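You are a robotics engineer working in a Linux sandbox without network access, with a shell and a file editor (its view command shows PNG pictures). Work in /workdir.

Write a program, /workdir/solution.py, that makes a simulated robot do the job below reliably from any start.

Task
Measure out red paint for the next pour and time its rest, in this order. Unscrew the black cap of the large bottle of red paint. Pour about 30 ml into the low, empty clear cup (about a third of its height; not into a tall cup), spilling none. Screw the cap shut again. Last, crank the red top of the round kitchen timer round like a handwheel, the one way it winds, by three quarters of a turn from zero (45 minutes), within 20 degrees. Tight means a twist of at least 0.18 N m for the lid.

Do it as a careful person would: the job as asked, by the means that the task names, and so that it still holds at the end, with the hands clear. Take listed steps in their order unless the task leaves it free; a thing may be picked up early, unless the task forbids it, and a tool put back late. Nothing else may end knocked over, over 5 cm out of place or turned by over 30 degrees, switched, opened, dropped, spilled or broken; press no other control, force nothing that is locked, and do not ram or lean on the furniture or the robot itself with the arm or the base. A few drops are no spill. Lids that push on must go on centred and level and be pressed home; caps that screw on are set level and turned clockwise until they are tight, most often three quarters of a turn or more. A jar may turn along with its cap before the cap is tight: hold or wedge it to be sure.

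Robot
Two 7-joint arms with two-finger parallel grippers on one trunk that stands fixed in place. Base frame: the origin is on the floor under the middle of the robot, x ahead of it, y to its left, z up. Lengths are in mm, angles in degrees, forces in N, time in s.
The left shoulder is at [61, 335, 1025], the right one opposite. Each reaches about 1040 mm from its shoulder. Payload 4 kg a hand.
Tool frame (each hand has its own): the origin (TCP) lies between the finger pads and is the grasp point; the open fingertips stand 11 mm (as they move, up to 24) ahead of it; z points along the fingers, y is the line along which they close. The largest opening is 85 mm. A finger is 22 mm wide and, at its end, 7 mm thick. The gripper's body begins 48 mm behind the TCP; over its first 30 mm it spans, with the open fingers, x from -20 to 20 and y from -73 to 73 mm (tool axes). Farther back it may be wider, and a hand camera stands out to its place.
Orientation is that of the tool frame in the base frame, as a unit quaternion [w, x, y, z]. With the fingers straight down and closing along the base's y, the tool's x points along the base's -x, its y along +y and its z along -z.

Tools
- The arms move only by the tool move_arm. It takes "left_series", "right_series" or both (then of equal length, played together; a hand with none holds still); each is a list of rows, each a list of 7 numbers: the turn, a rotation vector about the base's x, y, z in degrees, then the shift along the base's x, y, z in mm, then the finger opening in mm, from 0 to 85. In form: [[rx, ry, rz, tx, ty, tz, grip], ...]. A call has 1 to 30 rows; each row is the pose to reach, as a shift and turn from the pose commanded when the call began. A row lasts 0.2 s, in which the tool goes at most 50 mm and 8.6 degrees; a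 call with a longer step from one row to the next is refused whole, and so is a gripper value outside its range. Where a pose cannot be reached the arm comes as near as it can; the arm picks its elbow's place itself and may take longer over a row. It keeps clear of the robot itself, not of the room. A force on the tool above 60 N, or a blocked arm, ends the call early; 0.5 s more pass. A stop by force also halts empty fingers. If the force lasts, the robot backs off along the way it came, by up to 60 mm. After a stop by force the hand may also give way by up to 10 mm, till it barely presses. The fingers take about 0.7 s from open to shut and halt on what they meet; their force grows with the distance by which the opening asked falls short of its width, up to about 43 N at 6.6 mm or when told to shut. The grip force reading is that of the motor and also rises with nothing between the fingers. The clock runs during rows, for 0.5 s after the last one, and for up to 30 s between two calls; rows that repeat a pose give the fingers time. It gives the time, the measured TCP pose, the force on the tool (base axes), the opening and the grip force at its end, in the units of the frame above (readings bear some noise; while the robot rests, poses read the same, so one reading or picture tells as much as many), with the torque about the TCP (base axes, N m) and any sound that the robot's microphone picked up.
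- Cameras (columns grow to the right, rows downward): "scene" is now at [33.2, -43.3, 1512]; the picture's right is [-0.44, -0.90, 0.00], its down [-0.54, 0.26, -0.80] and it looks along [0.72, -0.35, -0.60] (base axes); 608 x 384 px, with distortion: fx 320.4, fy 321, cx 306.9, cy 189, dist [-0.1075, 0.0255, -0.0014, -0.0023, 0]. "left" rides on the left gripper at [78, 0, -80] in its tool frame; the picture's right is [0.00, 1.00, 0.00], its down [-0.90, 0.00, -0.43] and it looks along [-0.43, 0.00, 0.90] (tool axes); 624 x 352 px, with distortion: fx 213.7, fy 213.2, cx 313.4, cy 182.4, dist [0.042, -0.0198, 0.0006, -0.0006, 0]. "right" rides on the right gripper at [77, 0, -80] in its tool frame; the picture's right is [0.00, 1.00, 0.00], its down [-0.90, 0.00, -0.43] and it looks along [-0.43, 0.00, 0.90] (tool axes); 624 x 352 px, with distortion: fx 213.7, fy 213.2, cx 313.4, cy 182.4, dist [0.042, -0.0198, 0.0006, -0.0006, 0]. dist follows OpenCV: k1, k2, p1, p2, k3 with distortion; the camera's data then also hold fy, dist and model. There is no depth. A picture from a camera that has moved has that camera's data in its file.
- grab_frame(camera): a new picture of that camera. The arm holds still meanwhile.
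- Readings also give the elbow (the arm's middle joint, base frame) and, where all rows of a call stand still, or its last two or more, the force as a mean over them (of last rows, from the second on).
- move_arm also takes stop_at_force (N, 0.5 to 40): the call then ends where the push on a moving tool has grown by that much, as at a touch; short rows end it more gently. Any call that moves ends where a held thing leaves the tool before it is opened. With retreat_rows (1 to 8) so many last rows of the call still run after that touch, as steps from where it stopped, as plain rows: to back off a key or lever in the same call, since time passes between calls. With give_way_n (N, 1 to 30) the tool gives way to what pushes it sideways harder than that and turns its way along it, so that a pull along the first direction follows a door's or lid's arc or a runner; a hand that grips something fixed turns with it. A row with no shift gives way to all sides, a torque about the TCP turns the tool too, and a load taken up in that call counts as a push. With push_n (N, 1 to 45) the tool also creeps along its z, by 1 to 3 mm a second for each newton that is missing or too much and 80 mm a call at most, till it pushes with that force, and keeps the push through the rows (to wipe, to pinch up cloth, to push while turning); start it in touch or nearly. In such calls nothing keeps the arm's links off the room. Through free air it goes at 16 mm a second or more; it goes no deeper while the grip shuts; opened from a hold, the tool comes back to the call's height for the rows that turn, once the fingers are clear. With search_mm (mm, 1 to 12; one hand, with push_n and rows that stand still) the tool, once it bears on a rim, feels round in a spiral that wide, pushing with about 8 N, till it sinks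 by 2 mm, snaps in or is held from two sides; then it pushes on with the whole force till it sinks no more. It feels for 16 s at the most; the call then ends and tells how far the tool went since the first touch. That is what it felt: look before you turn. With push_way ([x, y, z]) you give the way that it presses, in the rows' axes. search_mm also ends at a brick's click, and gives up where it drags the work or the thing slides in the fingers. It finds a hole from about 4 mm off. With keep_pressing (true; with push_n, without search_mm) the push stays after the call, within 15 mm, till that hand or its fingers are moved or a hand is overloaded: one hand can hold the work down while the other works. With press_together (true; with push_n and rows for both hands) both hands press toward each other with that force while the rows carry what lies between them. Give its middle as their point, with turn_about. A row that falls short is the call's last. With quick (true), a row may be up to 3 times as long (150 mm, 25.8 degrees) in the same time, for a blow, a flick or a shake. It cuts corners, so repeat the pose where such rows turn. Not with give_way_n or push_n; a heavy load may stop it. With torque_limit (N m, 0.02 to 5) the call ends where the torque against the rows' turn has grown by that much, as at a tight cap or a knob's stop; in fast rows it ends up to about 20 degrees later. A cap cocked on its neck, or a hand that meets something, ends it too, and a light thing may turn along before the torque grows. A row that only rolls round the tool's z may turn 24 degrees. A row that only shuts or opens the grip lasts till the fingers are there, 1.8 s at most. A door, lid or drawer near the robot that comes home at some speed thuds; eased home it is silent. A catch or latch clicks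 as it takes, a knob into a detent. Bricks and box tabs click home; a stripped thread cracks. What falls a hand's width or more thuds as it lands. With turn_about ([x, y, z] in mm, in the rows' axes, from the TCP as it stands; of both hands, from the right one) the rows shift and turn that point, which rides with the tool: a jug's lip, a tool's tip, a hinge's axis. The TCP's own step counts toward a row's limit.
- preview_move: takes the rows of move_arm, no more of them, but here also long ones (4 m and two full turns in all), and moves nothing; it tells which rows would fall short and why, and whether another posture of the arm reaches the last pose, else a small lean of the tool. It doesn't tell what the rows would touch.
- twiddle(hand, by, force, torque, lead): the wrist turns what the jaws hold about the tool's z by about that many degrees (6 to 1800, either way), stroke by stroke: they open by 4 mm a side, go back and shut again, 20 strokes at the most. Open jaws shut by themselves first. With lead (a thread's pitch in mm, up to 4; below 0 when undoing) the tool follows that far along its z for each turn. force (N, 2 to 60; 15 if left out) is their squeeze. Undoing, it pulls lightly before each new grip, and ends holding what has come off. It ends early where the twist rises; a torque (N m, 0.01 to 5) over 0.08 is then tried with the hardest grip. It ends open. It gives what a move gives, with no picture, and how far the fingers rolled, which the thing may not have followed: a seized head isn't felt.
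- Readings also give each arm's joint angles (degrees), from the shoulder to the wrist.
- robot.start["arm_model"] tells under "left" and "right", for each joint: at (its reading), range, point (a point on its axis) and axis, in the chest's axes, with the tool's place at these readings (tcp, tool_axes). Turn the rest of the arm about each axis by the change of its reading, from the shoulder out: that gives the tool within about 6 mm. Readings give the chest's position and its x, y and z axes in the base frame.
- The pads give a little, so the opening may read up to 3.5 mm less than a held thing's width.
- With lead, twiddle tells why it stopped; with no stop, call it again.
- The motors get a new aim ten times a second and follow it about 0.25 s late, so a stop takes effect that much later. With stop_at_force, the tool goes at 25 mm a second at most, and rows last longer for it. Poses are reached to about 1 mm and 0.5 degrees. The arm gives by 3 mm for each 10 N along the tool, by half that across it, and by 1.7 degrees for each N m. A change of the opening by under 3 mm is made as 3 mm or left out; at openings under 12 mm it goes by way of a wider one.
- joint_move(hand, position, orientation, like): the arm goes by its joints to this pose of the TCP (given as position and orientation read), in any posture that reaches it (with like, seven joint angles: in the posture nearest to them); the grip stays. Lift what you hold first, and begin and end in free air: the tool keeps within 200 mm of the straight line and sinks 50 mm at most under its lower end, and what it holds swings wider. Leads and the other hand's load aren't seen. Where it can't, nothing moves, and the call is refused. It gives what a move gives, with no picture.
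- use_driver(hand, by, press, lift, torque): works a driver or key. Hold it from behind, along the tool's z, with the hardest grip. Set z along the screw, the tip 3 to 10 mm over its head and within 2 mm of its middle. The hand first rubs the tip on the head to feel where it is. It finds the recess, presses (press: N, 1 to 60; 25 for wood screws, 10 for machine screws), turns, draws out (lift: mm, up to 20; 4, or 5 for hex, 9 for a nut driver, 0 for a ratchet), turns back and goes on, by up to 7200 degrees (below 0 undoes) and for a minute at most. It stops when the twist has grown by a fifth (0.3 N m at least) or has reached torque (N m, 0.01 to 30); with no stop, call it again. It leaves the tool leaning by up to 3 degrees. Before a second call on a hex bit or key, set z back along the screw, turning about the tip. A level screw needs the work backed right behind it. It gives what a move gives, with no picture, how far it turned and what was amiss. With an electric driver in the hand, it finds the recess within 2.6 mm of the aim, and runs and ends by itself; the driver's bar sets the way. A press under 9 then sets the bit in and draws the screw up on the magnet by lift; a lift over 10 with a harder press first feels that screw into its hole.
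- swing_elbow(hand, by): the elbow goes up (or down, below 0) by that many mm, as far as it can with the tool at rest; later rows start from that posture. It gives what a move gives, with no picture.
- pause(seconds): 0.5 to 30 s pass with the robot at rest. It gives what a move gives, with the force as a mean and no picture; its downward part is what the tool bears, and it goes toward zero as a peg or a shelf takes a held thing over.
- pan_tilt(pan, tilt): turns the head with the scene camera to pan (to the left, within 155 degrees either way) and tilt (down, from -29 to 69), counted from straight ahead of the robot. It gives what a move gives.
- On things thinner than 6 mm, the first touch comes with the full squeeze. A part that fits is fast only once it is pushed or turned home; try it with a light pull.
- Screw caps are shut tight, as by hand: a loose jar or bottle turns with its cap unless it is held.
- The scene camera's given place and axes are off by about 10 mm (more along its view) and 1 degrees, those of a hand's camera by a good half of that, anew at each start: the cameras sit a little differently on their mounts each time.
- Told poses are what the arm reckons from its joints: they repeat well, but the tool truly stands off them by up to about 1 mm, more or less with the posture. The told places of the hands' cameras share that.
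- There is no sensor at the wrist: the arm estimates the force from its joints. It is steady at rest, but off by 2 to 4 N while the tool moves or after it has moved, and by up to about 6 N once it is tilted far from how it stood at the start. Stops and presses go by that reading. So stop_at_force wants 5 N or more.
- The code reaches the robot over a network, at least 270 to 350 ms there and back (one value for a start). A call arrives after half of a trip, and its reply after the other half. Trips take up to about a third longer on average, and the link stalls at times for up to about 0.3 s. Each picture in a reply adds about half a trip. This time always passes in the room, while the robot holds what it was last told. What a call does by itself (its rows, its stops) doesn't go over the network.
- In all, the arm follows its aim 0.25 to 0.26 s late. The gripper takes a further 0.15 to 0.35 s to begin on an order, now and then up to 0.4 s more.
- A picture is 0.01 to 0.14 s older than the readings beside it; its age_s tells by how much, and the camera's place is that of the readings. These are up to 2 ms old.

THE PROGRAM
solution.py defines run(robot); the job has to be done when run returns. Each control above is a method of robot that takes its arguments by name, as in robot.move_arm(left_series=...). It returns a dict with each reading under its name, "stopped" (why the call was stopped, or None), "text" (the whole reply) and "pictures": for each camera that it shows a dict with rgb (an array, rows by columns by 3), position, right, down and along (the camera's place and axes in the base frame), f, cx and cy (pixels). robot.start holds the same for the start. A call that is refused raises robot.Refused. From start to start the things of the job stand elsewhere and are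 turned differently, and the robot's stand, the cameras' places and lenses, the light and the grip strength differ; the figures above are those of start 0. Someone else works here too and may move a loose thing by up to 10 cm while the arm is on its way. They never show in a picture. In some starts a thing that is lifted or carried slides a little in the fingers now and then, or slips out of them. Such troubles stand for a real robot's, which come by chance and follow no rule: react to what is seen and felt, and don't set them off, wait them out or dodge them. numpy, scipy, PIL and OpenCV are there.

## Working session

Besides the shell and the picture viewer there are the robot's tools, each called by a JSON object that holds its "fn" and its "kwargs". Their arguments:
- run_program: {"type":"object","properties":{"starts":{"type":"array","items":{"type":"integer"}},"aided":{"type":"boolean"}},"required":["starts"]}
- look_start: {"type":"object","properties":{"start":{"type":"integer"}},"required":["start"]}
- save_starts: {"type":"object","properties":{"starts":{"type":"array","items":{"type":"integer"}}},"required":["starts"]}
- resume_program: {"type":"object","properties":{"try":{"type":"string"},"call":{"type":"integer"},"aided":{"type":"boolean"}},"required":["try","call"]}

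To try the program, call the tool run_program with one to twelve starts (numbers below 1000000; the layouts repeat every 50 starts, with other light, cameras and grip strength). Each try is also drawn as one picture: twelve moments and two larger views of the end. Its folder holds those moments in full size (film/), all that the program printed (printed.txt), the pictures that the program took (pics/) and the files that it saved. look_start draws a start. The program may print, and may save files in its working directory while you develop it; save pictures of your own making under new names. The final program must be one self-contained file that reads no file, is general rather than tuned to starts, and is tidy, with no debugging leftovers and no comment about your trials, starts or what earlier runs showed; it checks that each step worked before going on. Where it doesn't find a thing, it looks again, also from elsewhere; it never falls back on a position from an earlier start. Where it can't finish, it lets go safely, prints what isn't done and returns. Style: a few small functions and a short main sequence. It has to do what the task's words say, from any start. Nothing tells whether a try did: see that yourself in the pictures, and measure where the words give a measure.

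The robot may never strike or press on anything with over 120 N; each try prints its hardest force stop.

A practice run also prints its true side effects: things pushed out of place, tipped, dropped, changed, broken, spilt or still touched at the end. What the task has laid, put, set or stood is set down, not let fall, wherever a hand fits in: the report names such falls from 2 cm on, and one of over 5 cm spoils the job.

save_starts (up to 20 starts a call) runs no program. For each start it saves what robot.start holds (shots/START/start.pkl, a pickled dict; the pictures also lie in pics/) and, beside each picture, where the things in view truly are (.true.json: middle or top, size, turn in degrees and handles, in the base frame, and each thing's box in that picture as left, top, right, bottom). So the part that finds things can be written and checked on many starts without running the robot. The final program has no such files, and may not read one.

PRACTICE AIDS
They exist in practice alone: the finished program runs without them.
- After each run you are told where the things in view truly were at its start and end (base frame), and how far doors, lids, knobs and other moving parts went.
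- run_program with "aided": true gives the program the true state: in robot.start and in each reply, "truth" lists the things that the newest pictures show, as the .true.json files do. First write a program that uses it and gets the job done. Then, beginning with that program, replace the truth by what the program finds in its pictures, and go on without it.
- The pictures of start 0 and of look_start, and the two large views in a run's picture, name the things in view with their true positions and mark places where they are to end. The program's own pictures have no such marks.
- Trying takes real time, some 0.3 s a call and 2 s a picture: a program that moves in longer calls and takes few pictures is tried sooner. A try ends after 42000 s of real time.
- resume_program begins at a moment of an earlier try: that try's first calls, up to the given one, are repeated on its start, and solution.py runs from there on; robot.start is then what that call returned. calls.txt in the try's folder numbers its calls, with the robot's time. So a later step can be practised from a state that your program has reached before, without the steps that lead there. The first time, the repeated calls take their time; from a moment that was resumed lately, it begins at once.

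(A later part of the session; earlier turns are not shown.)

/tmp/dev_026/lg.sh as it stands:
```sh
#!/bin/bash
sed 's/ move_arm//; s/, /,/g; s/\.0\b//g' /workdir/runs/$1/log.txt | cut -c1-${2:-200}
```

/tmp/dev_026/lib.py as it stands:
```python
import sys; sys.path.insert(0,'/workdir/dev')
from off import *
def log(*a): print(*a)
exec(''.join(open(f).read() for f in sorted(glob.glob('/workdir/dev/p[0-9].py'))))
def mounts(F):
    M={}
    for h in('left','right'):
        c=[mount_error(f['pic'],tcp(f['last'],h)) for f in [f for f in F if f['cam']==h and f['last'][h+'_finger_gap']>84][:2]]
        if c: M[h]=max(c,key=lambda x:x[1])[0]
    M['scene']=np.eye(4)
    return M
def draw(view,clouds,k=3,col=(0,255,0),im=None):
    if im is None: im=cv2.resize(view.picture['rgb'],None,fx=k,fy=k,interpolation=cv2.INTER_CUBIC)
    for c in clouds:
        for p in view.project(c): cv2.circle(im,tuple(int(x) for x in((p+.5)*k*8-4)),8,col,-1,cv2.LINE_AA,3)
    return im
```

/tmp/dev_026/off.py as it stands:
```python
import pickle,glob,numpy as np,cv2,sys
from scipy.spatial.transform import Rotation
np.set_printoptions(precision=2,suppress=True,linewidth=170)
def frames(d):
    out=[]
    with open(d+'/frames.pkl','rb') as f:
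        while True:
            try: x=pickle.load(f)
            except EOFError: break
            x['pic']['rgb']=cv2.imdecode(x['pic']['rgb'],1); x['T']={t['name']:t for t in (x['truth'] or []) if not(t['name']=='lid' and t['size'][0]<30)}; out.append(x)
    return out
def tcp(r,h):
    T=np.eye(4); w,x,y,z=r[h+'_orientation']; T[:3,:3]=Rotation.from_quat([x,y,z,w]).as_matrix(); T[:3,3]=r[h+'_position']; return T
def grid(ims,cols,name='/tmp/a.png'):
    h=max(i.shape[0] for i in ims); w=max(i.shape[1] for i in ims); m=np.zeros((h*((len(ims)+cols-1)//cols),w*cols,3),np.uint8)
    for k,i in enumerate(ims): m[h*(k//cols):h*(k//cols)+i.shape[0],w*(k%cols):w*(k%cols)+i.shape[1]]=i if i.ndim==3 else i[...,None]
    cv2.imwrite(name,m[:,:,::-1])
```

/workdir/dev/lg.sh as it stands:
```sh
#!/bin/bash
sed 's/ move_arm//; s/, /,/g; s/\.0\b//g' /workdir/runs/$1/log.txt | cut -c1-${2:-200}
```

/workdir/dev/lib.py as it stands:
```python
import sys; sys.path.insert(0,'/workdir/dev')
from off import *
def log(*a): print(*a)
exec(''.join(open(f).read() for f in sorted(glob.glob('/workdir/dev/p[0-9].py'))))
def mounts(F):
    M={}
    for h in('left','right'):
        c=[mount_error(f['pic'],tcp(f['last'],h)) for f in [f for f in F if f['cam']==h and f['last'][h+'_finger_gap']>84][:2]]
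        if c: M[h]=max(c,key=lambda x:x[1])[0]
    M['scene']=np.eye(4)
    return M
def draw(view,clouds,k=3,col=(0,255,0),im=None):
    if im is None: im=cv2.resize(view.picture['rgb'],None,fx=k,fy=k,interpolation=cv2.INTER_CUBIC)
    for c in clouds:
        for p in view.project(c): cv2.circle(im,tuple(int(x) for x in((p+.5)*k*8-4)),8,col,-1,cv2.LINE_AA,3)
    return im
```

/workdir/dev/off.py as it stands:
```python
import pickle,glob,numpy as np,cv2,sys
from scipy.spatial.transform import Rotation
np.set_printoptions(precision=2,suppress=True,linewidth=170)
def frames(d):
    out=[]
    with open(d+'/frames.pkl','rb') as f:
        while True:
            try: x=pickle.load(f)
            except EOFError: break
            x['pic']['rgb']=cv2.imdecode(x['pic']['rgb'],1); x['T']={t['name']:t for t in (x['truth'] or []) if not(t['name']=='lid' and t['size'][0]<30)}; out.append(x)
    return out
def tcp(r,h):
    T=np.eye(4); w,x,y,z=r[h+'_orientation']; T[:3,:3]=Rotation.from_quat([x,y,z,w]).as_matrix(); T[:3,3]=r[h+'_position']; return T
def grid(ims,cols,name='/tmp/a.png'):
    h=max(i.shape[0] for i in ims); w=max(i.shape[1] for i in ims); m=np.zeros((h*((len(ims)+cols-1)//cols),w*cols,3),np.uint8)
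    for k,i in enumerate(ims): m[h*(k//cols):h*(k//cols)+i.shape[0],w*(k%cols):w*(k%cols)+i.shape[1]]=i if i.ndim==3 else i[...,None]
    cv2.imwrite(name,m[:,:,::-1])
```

{"fn": "run_program", "kwargs": {"starts": [67,69,71,72,73,74,75,76,77,78,79,108], "aided": true}}

```text
start 67: the program ran to its end; ended at 473 s after 216 calls; force stops 0; side effects: none; picture: runs/040_start67/film.png
truly, at the start (base frame, mm): large paint bottle middle [774.0, 307.0, 854.0], turned 84.0 degrees; clean paint cup middle [751.0, -12.0, 802.0], turned 74.0 degrees; dial middle [892.0, -174.0, 828.0], turned to 0.0 degrees (shut 0.0, open 355.0)
truly, at the end (base frame, mm): large paint bottle middle [775.0, 307.0, 854.0], turned 62.0 degrees; clean paint cup middle [751.0, -12.0, 802.0], turned 74.0 degrees; dial middle [893.0, -175.0, 828.0], turned to 271.3 degrees (shut 0.0, open 355.0); lid middle [775.0, 307.0, 921.0], turned 102.0 degrees
truly, parts that move: dial turns from 0 (shut) to 355 (open) degrees: 0 at the start, 0 to 273.2 on the way, 271.3 at the end
The cup holds about 30 ml.

start 69: the program ran to its end; ended at 485 s after 214 calls; force stops 0; side effects: none; picture: runs/040_start69/film.png
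truly, at the start (base frame, mm): large paint bottle middle [721.0, 109.0, 854.0], turned 31.0 degrees; clean paint cup middle [685.0, -335.0, 802.0], turned -15.0 degrees; dial middle [882.0, -308.0, 828.0], turned to 0.0 degrees (shut 0.0, open 355.0)
truly, at the end (base frame, mm): large paint bottle middle [721.0, 109.0, 854.0], turned 74.0 degrees; clean paint cup middle [685.0, -335.0, 802.0], turned -15.0 degrees; dial middle [882.0, -310.0, 828.0], turned to 270.6 degrees (shut 0.0, open 355.0); lid middle [721.0, 109.0, 921.0], turned 90.0 degrees; kitchen timer middle [882.0, -310.0, 797.0], turned -43.0 degrees
truly, parts that move: dial turns from 0 (shut) to 355 (open) degrees: 0 at the start, 0 to 272.5 on the way, 270.6 at the end
The cup holds about 32 ml.

start 71: the program ran to its end; ended at 469 s after 214 calls; force stops 0; side effects: none; picture: runs/040_start71/film.png
truly, at the start (base frame, mm): large paint bottle middle [806.0, -79.0, 854.0], turned -144.0 degrees; clean paint cup middle [904.0, 114.0, 802.0], turned 96.0 degrees; dial middle [879.0, -320.0, 828.0], turned to 0.0 degrees (shut 0.0, open 355.0); lid middle [806.0, -79.0, 921.0], turned -144.0 degrees
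truly, at the end (base frame, mm): large paint bottle middle [806.0, -79.0, 854.0], turned -146.0 degrees; clean paint cup middle [904.0, 114.0, 802.0], turned 96.0 degrees; dial middle [884.0, -320.0, 828.0], turned to 267.1 degrees (shut 0.0, open 355.0); kitchen timer middle [884.0, -320.0, 797.0], turned -114.0 degrees
truly, parts that move: dial turns from 0 (shut) to 355 (open) degrees: 0 at the start, 0 to 269 on the way, 267.1 at the end
The cup holds about 32 ml.

start 72: the program ran to its end; ended at 461 s after 218 calls; force stops 0; side effects: none; picture: runs/040_start72/film.png
truly, at the start (base frame, mm): large paint bottle middle [713.0, 481.0, 854.0], turned -50.0 degrees; clean paint cup middle [653.0, 77.0, 802.0], turned 56.0 degrees; dial middle [884.0, -164.0, 828.0], turned to 0.0 degrees (shut 0.0, open 355.0); lid middle [713.0, 481.0, 921.0], turned -50.0 degrees
truly, at the end (base frame, mm): large paint bottle middle [713.0, 480.0, 854.0], turned -53.0 degrees; clean paint cup middle [653.0, 77.0, 802.0], turned 56.0 degrees; dial middle [884.0, -166.0, 828.0], turned to 270.0 degrees (shut 0.0, open 355.0); lid middle [713.0, 480.0, 921.0], turned -14.0 degrees; lid middle [911.0, 462.0, 850.0], turned -70.0 degrees; lid middle [913.0, 527.0, 850.0], turned -110.0 degrees; small paint bottle middle [911.0, 462.0, 820.0], turned -70.0 degrees
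truly, parts that move: dial turns from 0 (shut) to 355 (open) degrees: 0 at the start, 0 to 271.8 on the way, 270 at the end; kitchen scale tare button slides from 0 (shut) to 2 (open) mm: -0 at the start, -0 to -0 on the way, -0 at the end
The cup holds about 29 ml.

start 73: the program ran to its end; ended at 463 s after 223 calls; force stops 0; side effects: none; picture: runs/040_start73/film.png
truly, at the start (base frame, mm): large paint bottle middle [711.0, -19.0, 854.0], turned 101.0 degrees; clean paint cup middle [916.0, -9.0, 802.0], turned -16.0 degrees; dial middle [778.0, -370.0, 828.0], turned to 0.0 degrees (shut 0.0, open 355.0); lid middle [711.0, -19.0, 921.0], turned 101.0 degrees
truly, at the end (base frame, mm): large paint bottle middle [712.0, -18.0, 854.0], turned 102.0 degrees; clean paint cup middle [916.0, -9.0, 802.0], turned -16.0 degrees; dial middle [779.0, -371.0, 828.0], turned to 272.9 degrees (shut 0.0, open 355.0); kitchen timer middle [779.0, -371.0, 797.0], turned -164.0 degrees
truly, parts that move: dial turns from 0 (shut) to 355 (open) degrees: 0 at the start, 0 to 274.8 on the way, 272.9 at the end
The cup holds about 29 ml.

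start 74: the program ran to its end; ended at 1339 s after 584 calls; force stops 0; side effects: none; picture: runs/040_start74/film.png
truly, at the start (base frame, mm): large paint bottle middle [853.0, -10.0, 854.0], turned 102.0 degrees; clean paint cup middle [740.0, 150.0, 802.0], turned 98.0 degrees; dial middle [697.0, -354.0, 828.0], turned to 0.0 degrees (shut 0.0, open 355.0); kitchen timer middle [697.0, -354.0, 797.0], turned 143.0 degrees
truly, at the end (base frame, mm): large paint bottle middle [673.0, -213.0, 854.0], turned 90.0 degrees; clean paint cup middle [740.0, 150.0, 802.0], turned 98.0 degrees; dial middle [697.0, -354.0, 828.0], turned to 0.0 degrees (shut 0.0, open 355.0); lid middle [652.0, -480.0, 790.0], turned 11.0 degrees; kitchen timer middle [697.0, -354.0, 797.0], turned 143.0 degrees
truly, parts that move: dial turns from 0 (shut) to 355 (open) degrees: 0 at the start, 0 to 0 on the way, 0 at the end
The cup holds about 30 ml.
Trying to screw the cap shut: the cap does not go over the neck.
Trying to screw the cap shut: the bottle is no longer where it was.
Trying to screw the cap shut: the bottle is no longer where it was.
Trying to screw the cap shut: the bottle is no longer where it was.
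Trying to screw the cap shut: the bottle is no longer where it was.
Trying to screw the cap shut: the bottle is no longer where it was.
Trying to screw the cap shut: the bottle is no longer where it was.
Trying to screw the cap shut: the bottle is no longer where it was.
Trying to screw the cap shut: the bottle is no longer where it was.
Trying to screw the cap shut: the bottle is no longer where it was.
Trying to screw the cap shut: the bottle is no longer where it was.
Trying to screw the cap shut: the bottle is no longer where it was.
Trying to screw the cap shut: the bottle is no longer where it was.
Trying to screw the cap shut: the bottle is no longer where it was.
Trying to screw the cap shut: the bottle is no longer where it was.
Not done: screw the cap shut, put the bottle back, wind the timer

start 75: the program ran to its end; ended at 1817 s after 830 calls; force stops 0; side effects: stock crimson/cap on the floor; picture: runs/040_start75/film.png
truly, at the start (base frame, mm): large paint bottle middle [877.0, 180.0, 854.0], turned -139.0 degrees; clean paint cup middle [882.0, -265.0, 802.0], turned -44.0 degrees; dial middle [694.0, -227.0, 828.0], turned to 0.0 degrees (shut 0.0, open 355.0); kitchen timer middle [694.0, -227.0, 797.0], turned -103.0 degrees
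truly, at the end (base frame, mm): large paint bottle middle [692.0, -120.0, 854.0], turned -120.0 degrees; clean paint cup middle [882.0, -265.0, 802.0], turned -44.0 degrees; dial middle [694.0, -227.0, 828.0], turned to 0.0 degrees (shut 0.0, open 355.0); kitchen timer middle [694.0, -227.0, 797.0], turned -103.0 degrees
truly, parts that move: dial turns from 0 (shut) to 355 (open) degrees: 0 at the start, 0 to 0 on the way, 0 at the end
Trying to unscrew the cap: the bottle has slid in the fingers.
Trying to unscrew the cap: the left hand lost what it held.
The cup holds about 31 ml.
Trying to screw the cap shut: the right hand lost what it held.
Trying to screw the cap shut: the cap is no longer where it was.
Trying to screw the cap shut: the cap is no longer where it was.
Trying to screw the cap shut: the cap is no longer where it was.
Trying to screw the cap shut: the cap is no longer where it was.
Trying to screw the cap shut: the cap is no longer where it was.
Trying to screw the cap shut: the cap is no longer where it was.
Trying to screw the cap shut: the cap is no longer where it was.
Trying to screw the cap shut: the cap is no longer where it was.
Trying to screw the cap shut: the cap is no longer where it was.
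Trying to screw the cap shut: the cap is no longer where it was.
Trying to screw the cap shut: the cap is no longer where it was.
Trying to screw the cap shut: the cap is no longer where it was.
Not done: screw the cap shut, put the bottle back, wind the timer

start 76: the program ran to its end; ended at 506 s after 226 calls; force stops 0; side effects: none; picture: runs/040_start76/film.png
truly, at the start (base frame, mm): large paint bottle middle [633.0, -23.0, 854.0], turned 80.0 degrees; clean paint cup middle [832.0, 92.0, 802.0], turned 17.0 degrees; dial middle [699.0, -269.0, 828.0], turned to 0.0 degrees (shut 0.0, open 355.0); lid middle [633.0, -23.0, 921.0], turned 80.0 degrees; kitchen timer middle [699.0, -269.0, 797.0], turned 2.0 degrees
truly, at the end (base frame, mm): large paint bottle middle [632.0, -23.0, 854.0], turned 73.0 degrees; clean paint cup middle [832.0, 92.0, 802.0], turned 17.0 degrees; dial middle [699.0, -269.0, 828.0], turned to 272.6 degrees (shut 0.0, open 355.0); kitchen timer middle [699.0, -269.0, 797.0], turned 1.0 degrees; lid middle [632.0, -23.0, 921.0], turned 90.0 degrees
truly, parts that move: dial turns from 0 (shut) to 355 (open) degrees: 0 at the start, 0 to 274.5 on the way, 272.6 at the end
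The cup holds about 32 ml.

start 77: the program ran to its end; ended at 477 s after 223 calls; force stops 0; side effects: none; picture: runs/040_start77/film.png
truly, at the start (base frame, mm): large paint bottle middle [783.0, 90.0, 854.0], turned -69.0 degrees; clean paint cup middle [798.0, -22.0, 802.0], turned 62.0 degrees; dial middle [749.0, -437.0, 828.0], turned to 0.0 degrees (shut 0.0, open 355.0); lid middle [783.0, 90.0, 921.0], turned -69.0 degrees; kitchen timer middle [749.0, -437.0, 797.0], turned 161.0 degrees
truly, at the end (base frame, mm): large paint bottle middle [784.0, 90.0, 854.0], turned -68.0 degrees; clean paint cup middle [798.0, -22.0, 802.0], turned 62.0 degrees; dial middle [753.0, -438.0, 828.0], turned to 269.8 degrees (shut 0.0, open 355.0); kitchen timer middle [753.0, -438.0, 797.0], turned 159.0 degrees; lid middle [784.0, 90.0, 921.0], turned -60.0 degrees
truly, parts that move: dial turns from 0 (shut) to 355 (open) degrees: 0 at the start, 0 to 271.7 on the way, 269.8 at the end
The cup holds about 26 ml.

start 78: the program ran to its end; ended at 480 s after 237 calls; force stops 0; side effects: none; picture: runs/040_start78/film.png
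truly, at the start (base frame, mm): large paint bottle middle [756.0, 263.0, 854.0], turned 33.0 degrees; clean paint cup middle [673.0, -19.0, 802.0], turned -167.0 degrees; dial middle [720.0, -463.0, 828.0], turned to 0.0 degrees (shut 0.0, open 355.0); lid middle [756.0, 263.0, 921.0], turned 33.0 degrees
truly, at the end (base frame, mm): large paint bottle middle [756.0, 263.0, 854.0], turned 19.0 degrees; clean paint cup middle [673.0, -19.0, 802.0], turned -167.0 degrees; dial middle [721.0, -465.0, 828.0], turned to 269.2 degrees (shut 0.0, open 355.0); lid middle [756.0, 263.0, 921.0], turned 65.0 degrees; kitchen timer middle [721.0, -465.0, 797.0], turned -76.0 degrees
truly, parts that move: dial turns from 0 (shut) to 355 (open) degrees: 0 at the start, 0 to 271.2 on the way, 269.2 at the end; kitchen scale tare button slides from 0 (shut) to 2 (open) mm: -0 at the start, -0 to -0 on the way, -0 at the end
The cup holds about 29 ml.

start 79: the program ran to its end; ended at 471 s after 216 calls; force stops 0; side effects: none; picture: runs/040_start79/film.png
truly, at the start (base frame, mm): large paint bottle middle [864.0, 176.0, 854.0], turned 165.0 degrees; clean paint cup middle [799.0, -37.0, 802.0], turned 20.0 degrees; dial middle [706.0, -442.0, 828.0], turned to 0.0 degrees (shut 0.0, open 355.0)
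truly, at the end (base frame, mm): large paint bottle middle [862.0, 177.0, 854.0], turned 159.0 degrees; clean paint cup middle [799.0, -37.0, 802.0], turned 20.0 degrees; dial middle [707.0, -442.0, 828.0], turned to 273.6 degrees (shut 0.0, open 355.0); kitchen timer middle [707.0, -442.0, 797.0], turned 84.0 degrees; lid middle [862.0, 177.0, 921.0], turned 166.0 degrees
truly, parts that move: dial turns from 0 (shut) to 355 (open) degrees: 0 at the start, 0 to 275.6 on the way, 273.6 at the end
The cup holds about 31 ml.

start 108: the program ran to its end; ended at 564 s after 263 calls; force stops 0; side effects: none; picture: runs/040_start108/film.png
truly, at the start (base frame, mm): large paint bottle middle [743.0, 2.0, 854.0], turned 102.0 degrees; clean paint cup middle [908.0, -303.0, 802.0], turned 75.0 degrees; dial middle [785.0, -389.0, 828.0], turned to 0.0 degrees (shut 0.0, open 355.0); lid middle [743.0, 2.0, 921.0], turned 102.0 degrees; kitchen timer middle [785.0, -389.0, 797.0], turned 151.0 degrees
truly, at the end (base frame, mm): large paint bottle middle [743.0, 2.0, 854.0], turned 101.0 degrees; clean paint cup middle [908.0, -303.0, 802.0], turned 75.0 degrees; dial middle [786.0, -389.0, 828.0], turned to 271.7 degrees (shut 0.0, open 355.0); kitchen timer middle [786.0, -389.0, 797.0], turned 150.0 degrees
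truly, parts that move: dial turns from 0 (shut) to 355 (open) degrees: 0 at the start, 0 to 273.4 on the way, 271.7 at the end; kitchen scale tare button slides from 0 (shut) to 2 (open) mm: -0 at the start, -0 to -0 on the way, -0 at the end
Trying to unscrew the cap: the bottle has slid in the fingers.
The cup holds about 27 ml.
```

```bash
cd /workdir; dev/lg.sh 040_start74 250 | awk '/poured/{p=1} p' | grep -vE "travel|park|survey (left|right)|^mount" | head -60
```

```text
poured 29.594692388462004
#110 t=206.6 pour left p=[774.8,241.2,901.5] F=[-1.3,1.3,-2.6] T=[-0.21,-0.04,0.15] gap=49.6 J=[-3,59,-6,110,15,-71,2] 
#110   truth large p [775,241,903] y114 t1 
#111   truth large p [775,241,902] y114 t1 
#114 t=214.3 close_bottle>present>carry left p=[774.7,241.2,900.9] F=[-1.5,1.7,-1.1] T=[-0.07,0.06,0.15] gap=49.6 J=[-3,59,-6,110,15,-71,2] 
in_hand neck 1 0.76 mid [774.1 241.3 901.6] cap [773.6 241.  968.6] lean [-0.4 -0.3] slid [-1.3  0.  -0.5]
#116 t=216.9 close_bottle>present>carry left p=[859.5,179.4,900.9] F=[-2,1.2,-0.4] T=[0.08,0.25,0.23] gap=49.6 J=[0,63,-7,91,19,-56,-2] 
#116   truth large p [860,180,902] y109 t1 
in_hand neck 1 0.78 mid [859.3 180.2 901.5] cap [858.8 179.9 968.5] lean [-0.5 -0.3] slid [-1.5 -0.7 -0.2]
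#118 t=222.7 close_bottle>present>carry left p=[678.9,-200.2,900.3] F=[0.5,2.8,-0.8] T=[0.05,0.16,-0.25] gap=49.6 J=[31,64,-15,92,1,-57,13] 
#118   truth large p [679,-200,902] y89 t1 
in_hand neck 1 0.74 mid [ 678.7 -199.3  901.1] cap [ 678.2 -199.5  968.1] lean [-0.5 -0.1] slid [-1.3 -0.6 -0.6]
#120 t=226.7 close_bottle>present>set_down left p=[679.8,-199.7,852.9] F=[-0.8,1,-0.1] T=[-0.02,0.23,0.16] gap=49.6 J=[31,70,-14,90,3,-61,13] 
#120   truth large p [680,-200,854] y89 t1 
#121 t=228.3 close_bottle>present>set_down>open left p=[679.9,-199.7,853.1] F=[-1,0.6,0.9] T=[0.02,0.21,0.2] gap=69.9 J=[31,70,-14,90,3,-61,13] 
#121   truth large p [680,-200,854] y89 t0 
in_hand neck 1 0.78 mid [ 679.7 -199.1  853.5] cap [ 679.9 -199.6  920.5] lean [ 0.2 -0.4] slid [-1.7 -0.4 -0.3]
#123 t=229.8 close_bottle>present>close_on_bottle left p=[679.8,-199.6,852.9] F=[-1,0.6,0.9] T=[0.02,0.21,0.19] gap=69.9 J=[31,70,-14,90,3,-61,13] 
#124 t=232 close_bottle>present>close_on_bottle>take left p=[679.8,-199.6,853] F=[-1.2,0.6,0.8] T=[0.03,0.24,0.24] gap=49.6 J=[31,70,-14,90,3,-61,13] 
in_hand neck 1 0.75 mid [ 679.6 -199.4  853.5] cap [ 679.9 -200.   920.5] lean [ 0.2 -0.5] slid [-1.5 -0.  -0.1]
loose_cap [667.5   0. ] [669.1   1. ] [0.99,0.43,0.36,0.36,0.27,0.22,0.32]
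#130 t=245.4 close_bottle>pick_cap right p=[669.1,1,804.6] F=[-0.6,0.2,-0.1] T=[0.05,-0.29,-0.09] gap=50.5 J=[33,67,18,37,-17,77,7] 
#131 t=247.6 close_bottle>pick_cap>take right p=[669.2,0.9,805] F=[-0.5,0.3,0] T=[0.04,-0.28,-0.09] gap=35.7 J=[33,67,18,37,-17,77,7] 
#131   truth lid [669,1,791] y29 t0 
#132 t=249.9 close_bottle>pick_cap right p=[669.1,1.3,844.6] F=[-0.2,0.4,-0.5] T=[0.12,-0.15,0.09] gap=35.7 J=[33,65,18,34,-16,82,6] 
#132   truth lid [669,2,830] y29 t0 
hollow [87. 99.] 174
#133 t=253.7 close_bottle>seat_cap right p=[678.9,-191.4,964.2] F=[0,9.9,1.8] T=[0.37,-0.22,0.32] gap=36 J=[20,50,22,46,-18,86,9] 
#133   truth large p [676,-209,856] y91 t14 ; lid [680,-190,939] y13 t2 
#134 t=254.8 close_bottle>seat_cap right p=[681.2,-197.5,963.3] F=[-0.4,13.4,3.6] T=[0.21,-0.33,0.17] gap=36 J=[20,50,22,45,-17,87,9] 
#134   truth large p [675,-212,856] y91 t18 ; lid [682,-197,938] y13 t2 
#135 t=256.3 close_bottle>seat_cap right p=[681.5,-197.5,962.6] F=[-0.8,-0.6,0.1] T=[0.2,-0.22,0.07] gap=36 J=[20,50,22,46,-17,86,8] stopped in row 4 (right hand): the force on the tool changed by as much as was asked; the commanded pose now lies on 
#135   truth large p [676,-212,856] y91 t19 ; lid [683,-197,937] y13 t2 
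seat 25.1
#136 t=260.9 close_bottle>seat_cap right p=[681,-192.1,947.5] F=[-0.6,0.6,1.6] T=[-0.03,-0.17,0.03] gap=36 J=[21,50,22,48,-16,83,8] the right tool went since the first touch: [-0.9,3.8,-5.9] / stopped in row 2 (right hand): it sank and bears again,or
#136   truth large p [676,-213,856] y91 t19 ; lid [683,-192,922] y13 t2 
seat 10
TROUBLE screw the cap shut the cap does not go over the neck
#137 t=265.7 let_go>lay_cap right p=[650.4,-480,816.3] F=[-1.6,0.3,5.4] T=[0.01,-0.04,0.07] gap=36 J=[-5,53,20,69,-18,60,36] 
#137   truth large p [676,-212,857] y88 t32 ; lid [652,-480,791] y11 t1 
#138 t=267.4 let_go>lay_cap right p=[650.4,-480,816.3] F=[-1.5,-0.3,2.1] T=[0.14,-0.16,-0.1] gap=36 J=[-5,53,20,69,-18,60,36] stopped in row 4 (right hand): the force on the tool changed by as much as was asked; the commanded pose now lies on the row
#139 t=268.8 let_go>lay_cap>withdraw>open right p=[649.6,-479.4,816] F=[-1.2,-0.3,-0.2] T=[0.04,-0.21,-0.1] gap=61.5 J=[-4,53,20,69,-18,60,36] 
#139   truth lid [652,-480,790] y11 t0 
#140 t=270.2 let_go>lay_cap>withdraw right p=[649.9,-479.7,844.2] F=[0.3,-0.8,-1.7] T=[-0.07,0.1,0.02] gap=61.5 J=[-4,51,20,67,-17,64,36] 
#144 t=279.7 let_go>stand_bottle>set_down left p=[675,-211.2,854.3] F=[-0.7,1.1,-1] T=[0.07,0.08,0.21] gap=48.7 J=[32,69,-14,89,3,-58,14] 
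#145 t=281.1 let_go>stand_bottle>set_down>open left p=[675,-211.2,854.5] F=[-0.8,2,0.5] T=[0.17,0.11,0.14] gap=70.5 J=[32,69,-14,89,3,-58,14] 
#145   truth large p [673,-213,854] y90 t29 
#146 t=282.5 let_go>withdraw>open left p=[675,-211.2,854.3] F=[-0.8,1.9,0.5] T=[0.17,0.12,0.15] gap=85.3 J=[32,69,-14,89,3,-58,14] 
#147 t=284.7 let_go>withdraw left p=[627,-168.1,891.3] F=[-1.2,1.4,-0.3] T=[0.14,-0.07,0.16] gap=85.3 J=[31,61,-15,104,2,-66,14] 
survey {'cup': ([740,150],1.0199999809265137),'timer': ([695,-350],1.2400000095367432),'bottle': ([730,-247.5],0.5799999833106995),'cap': ([652.5,-480],1.4299999475479126)}
survey {'cup': ([740,150],1.2400000095367432),'timer': ([695,-352.5],1.4600000381469727),'bottle': ([700,-350],0.8199999928474426),'cap': ([652.5,-482.5],1.6799999475479126)}
locate bottle [ 695.  -367.5] 0 [ 713.7 -382.4] 0.21
TROUBLE screw the cap shut the bottle is no longer where it was
#177 t=356.5 let_go>withdraw>open left p=[598.5,-241.5,985.4] F=[-2,1.4,0.7] T=[0.24,0.09,0.31] gap=85.3 J=[45,50,-2,100,0,-53,1] 
#178 t=358.7 let_go>withdraw left p=[553.4,-193.1,1022.2] F=[-0.8,1.4,0.4] T=[0.13,0.23,0.14] gap=85.3 J=[45,41,-2,113,0,-57,1] 
survey {'cup': ([740,150],0.9700000286102295),'timer': ([690,-352.5],1.25),'bottle': ([730,-250],0.5799999833106995),'cap': ([652.5,-480],1.4299999475479126)}
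survey {'cup': ([740,150],1.149999976158142),'timer': ([695,-352.5],1.4600000381469727),'bottle': ([700,-350],0.7799999713897705),'cap': ([652.5,-482.5],1.6699999570846558)}
locate bottle [ 697.5 -367.5] 0.01 [ 714.1 -382.5] 0.18
TROUBLE screw the cap shut the bottle is no longer where it was
#208 t=432.2 let_go>withdraw>open left p=[598.7,-240.9,985.9] F=[-0.7,2,0] T=[0.24,0.08,0.15] gap=85.3 J=[45,50,-1,100,1,-53,1] 
```

```bash
cd /workdir; dev/lg.sh 040_start75 250 | grep -B9 -A3 -E "TROUBLE.*(lost|slid)" | grep -vE "park|^mount" | head -60
```

```text
locate bottle [882.5 182.5] 0.93 [878.5 180.5] 0.97
#23 t=60.5 open_bottle>present>hold_bottle right p=[828.3,148.4,858.8] F=[0.6,-1.5,-0.9] T=[0.28,0.11,0.44] gap=85.2 J=[36,74,8,68,0,-45,-8] 
#24 t=62.8 open_bottle>present>hold_bottle>close_on_bottle right p=[878,180.3,852.5] F=[1,-2.3,-0.9] T=[0.29,0.1,0.49] gap=85.2 J=[35,81,8,49,0,-33,-8] 
#25 t=65.3 open_bottle>present>hold_bottle>close_on_bottle>take right p=[878.1,180.3,852.4] F=[1.2,-2.6,-1.4] T=[0.37,0.06,0.57] gap=49.6 J=[35,81,8,49,0,-33,-8] 
#25   truth large p [877,181,854] y-138 t0 ; lid [877,181,921] y-138 t0 
#26 t=68.3 open_bottle>present>carry right p=[878.4,180.5,899.7] F=[1.9,-2.4,-3.9] T=[0.42,0.04,0.45] gap=49.6 J=[35,76,8,52,1,-30,-8] 
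#26   truth large p [876,180,877] y-136 t1 ; lid [877,180,944] y-136 t1 
#27   truth large p [876,180,877] y-136 t0 ; lid [877,180,944] y-136 t0 
in_hand cap 6 0.8 mid [876.6 179.7 878.1] cap [877.8 179.6 945.1] lean [ 1.1 -0.1] slid [-23.7  -0.2   0.9]
TROUBLE unscrew the cap the bottle has slid in the fingers
#28 t=71.5 let_go>stand_bottle>set_down right p=[878.9,181,877] F=[0.8,-2.7,-0.6] T=[0.23,0.07,0.66] gap=49.6 J=[35,78,8,50,0,-32,-8] 
#28   truth large p [877,181,854] y-136 t0 ; lid [877,181,921] y-136 t0 
#29 t=72.9 let_go>stand_bottle>set_down>open right p=[878.5,180.1,874.8] F=[1.6,-2.3,-1.8] T=[0.36,0.02,0.44] gap=70.8 J=[35,78,8,51,0,-32,-8] 
--
#66 t=150.8 open_bottle>unscrew>travel left p=[710.5,241.2,963.4] F=[0.7,-0.1,-0.7] T=[0.02,0.21,0.04] gap=60.4 J=[12,55,18,35,-15,91,6] 
#67 t=152.4 open_bottle>unscrew left p=[710.2,240.5,934.9] F=[-0.4,0.5,-0.5] T=[-0.14,0.01,0] gap=60.4 J=[13,55,18,40,-15,86,6] 
#68 t=154.6 open_bottle>unscrew>take left p=[710.4,241,935.2] F=[-0.5,0,-1.8] T=[-0.13,0.02,-0.1] gap=36 J=[13,55,18,40,-14,86,7] 
#69 t=181.3 open_bottle>unscrew><genexpr>>twiddle twiddle left p=[709.6,240.7,943.5] F=[1.9,0.1,-4.2] T=[0.02,0.22,-0.08] gap=36 J=[19,56,39,40,-32,90,-157] fingers rolled: -350 / strokes: 3 / stopped: it has come off its thread and is still held
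#69   truth large p [710,241,854] y-125 t0 ; lid [710,240,929] y-136 t0 
#70 t=182.8 open_bottle>unscrew left p=[709.4,241,961.5] F=[-0.4,0.5,-2.8] T=[-0.17,0.02,-0.1] gap=36 J=[18,56,39,37,-32,93,-158] 
#70   truth lid [710,241,947] y-136 t0 
#71 t=186 open_bottle>lay_cap left p=[741.7,399.9,872.2] F=[1.1,1.3,-0.9] T=[-0.21,0.27,-0.03] gap=0 J=[2,64,30,34,-27,86,-100] heard: thud / stopped in row 13 (left hand): the held thing left the tool; the commanded pose is now the measured one
#71   truth lid [754,407,792] y87 t176 
TROUBLE unscrew the cap the left hand lost what it held
#72 t=187.5 let_go>withdraw>open left p=[741.5,399.6,872.9] F=[1.9,1.2,-1.7] T=[-0.26,0.42,-0.11] gap=24.8 J=[2,64,30,35,-27,86,-100] 
#72   truth lid [753,408,790] y83 t180 
#73 t=189 let_go>withdraw left p=[742.1,399.4,899.9] F=[0.8,-0.1,-2.6] T=[-0.01,0.18,-0.02] gap=24.8 J=[1,63,30,31,-27,90,-101] 
--
#208   truth lid [740,-15,1020] y0 t90 
#209 t=424.8 close_bottle>pick_cap>turn_cap_over>open left p=[740.5,0.2,1019.8] F=[2.9,0.7,-1.3] T=[-0.14,0.29,-0.55] gap=56.4 J=[-7,74,-27,44,-67,78,24] 
#210 t=429.3 close_bottle>pick_cap>turn_cap_over right p=[669.5,-221.4,1020] F=[0.4,-1.8,-0.1] T=[0.18,0.3,0.07] gap=36 J=[-5,54,-55,40,42,99,63] 
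#210   truth lid [670,-220,1007] y-77 t0 
#211   truth lid [669,-219,1007] y-77 t0 
#214 t=441.1 close_bottle>pick_cap>turn_cap_over>lay_cap right p=[692.4,-59.3,835.7] F=[0.9,-1.1,0.4] T=[0.23,0.18,0.03] gap=0 J=[12,70,-48,36,45,84,33] stopped in row 17 (right hand): the held thing left the tool; the commanded pose is now the measu
TROUBLE screw the cap shut the right hand lost what it held
#215 t=442.6 let_go>withdraw>open right p=[692.7,-59.6,835.9] F=[0.6,-1.6,-1.2] T=[0.29,0.08,0.12] gap=24.8 J=[12,70,-48,35,45,85,34] heard: thud,thud,thud
#216 t=444.1 let_go>withdraw right p=[692.7,-59.6,864.1] F=[-0.3,-0.7,-0.9] T=[0.2,0.02,-0.14] gap=24.8 J=[13,69,-48,33,44,88,35] 
```

```bash
cd /workdir; cat > /tmp/a.py <<'E'
import sys; sys.path.insert(0,'/workdir/dev')
from lib import *
F=frames('runs/040_start74')
ims=[f['pic']['rgb'] for f in F if 147<f['n']<172 and f['cam']!='scene' and 'survey' in f['who']][:6]
grid(ims,3)
E
python3 /tmp/a.py; cat dev/mc.py
```

```text
import sys,time; sys.path.insert(0,'dev')
from off import *
exec(''.join(open(f'dev/p{i}.py').read() for i in range(4)))
from multiprocessing import Pool
class Rb: start=pickle.load(open('shots/0/start.pkl','rb'))
A=(Arm(Rb,'left'),Arm(Rb,'right'))
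L=pickle.load(open('dev/lay.pkl','rb'))
def rm(b,H,s,g):
    H.pose=s; r=plan_route(b,H,g); p=[x[:3,3] for x in r]
    w=between(r[0],r[1],15,4)+between(r[1],r[2],15,4)
    return int(b.room(np.r_[np.linspace(p[0],p[1],50),np.linspace(p[1],p[2],50)]).min()),H.strain(*w)
def make(s):
    e,P=L[s%30]
    if s<30: return e,dict(P)
    rng=np.random.default_rng(s); e2=(rng.uniform(-.12,.12),rng.uniform(590,692))
    T=place((e2[1],0,0),-np.degrees(np.arctan(e2[0]))*UP)@np.linalg.inv(place((e[1],0,0),-np.degrees(np.arctan(e[0]))*UP))
    P={k:apply(T,v)+[0,0,0] for k,v in P.items()}
    dy=-(e2[0]-e[0])*640
    P={k:v+[e2[0]*dy,dy,0] for k,v in P.items()}
    return e2,P
def one(s):
    e,P=make(s)
    b=Bench(); b.edge=e; b.places=dict(P)
    H,K=plan_roles(b,A); gap=lambda poses,balls,but:25-20*b.crowding(poses,balls,but)
    g=plan_grip(b,H,P['bottle'])[1]; G={'grip':gap([g,backed(g,40),backed(g,75)],HAND,'bottle')}; S={'grip':H.strain(g,backed(g,75))}
    w=plan_work(b,H,K)[1]; G['r1'],S['r1']=rm(b,H,g,w); b.places['bottle']=under(w[:3,3]); G['work']=gap([w],HAND,'bottle'); S['turn']=K.strain(aim(under(w[:3,3])+180*UP,0,90))
    c=plan_cap_rest(b,K,w)[1]; b.places['cap']=c; G['cap']=gap([cap_grip(K,c)],HAND[:-3],'cap'); S['cap']=K.strain(raised(cap_grip(K,c),30)); G['hind']=(1-hindrance(w,c))*40+10
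    p=plan_pour(b,H)[1]; p0=poured(H,p,0); G['r2'],S['r2']=rm(b,H,w,p0); G['pour']=gap([poured(H,p,r) for r in range(0,100,10)],HAND,'bottle')
    wa=plan_watch(b,K,p)[1]; S['watch']=K.strain(wa); G['watch']=gap([wa],HAND[:-3],'bottle')
    b.places=dict(P); a,f,st=plan_strokes(b,A)[1]; way=[on_dial(P['timer'],f-t) for t in np.linspace(0,st,9)]+[before_dial(P['timer'],f),before_dial(P['timer'],f-st)]
    S['dial']=a.strain(*way); G['dial']=gap(way,HAND[:-3],'timer')
    bad={k:round(float(v)) for k,v in G.items() if v<8}|{k+'S':round(float(v),2) for k,v in S.items() if v>1.03}
    if bad: return f"{s} ({s%30}) edge {e[0]:.2f} {e[1]:.0f} {H.name[0]} work {w[:2,3].round()} d{b.depth(w[:3,3]):.0f} cap {c[:2].round()} d{b.depth(c):.0f} {bad}"
if __name__=='__main__':
    for l in Pool(2).imap(one,range(int(sys.argv[1]))):
        if l: print(l,flush=True)
```

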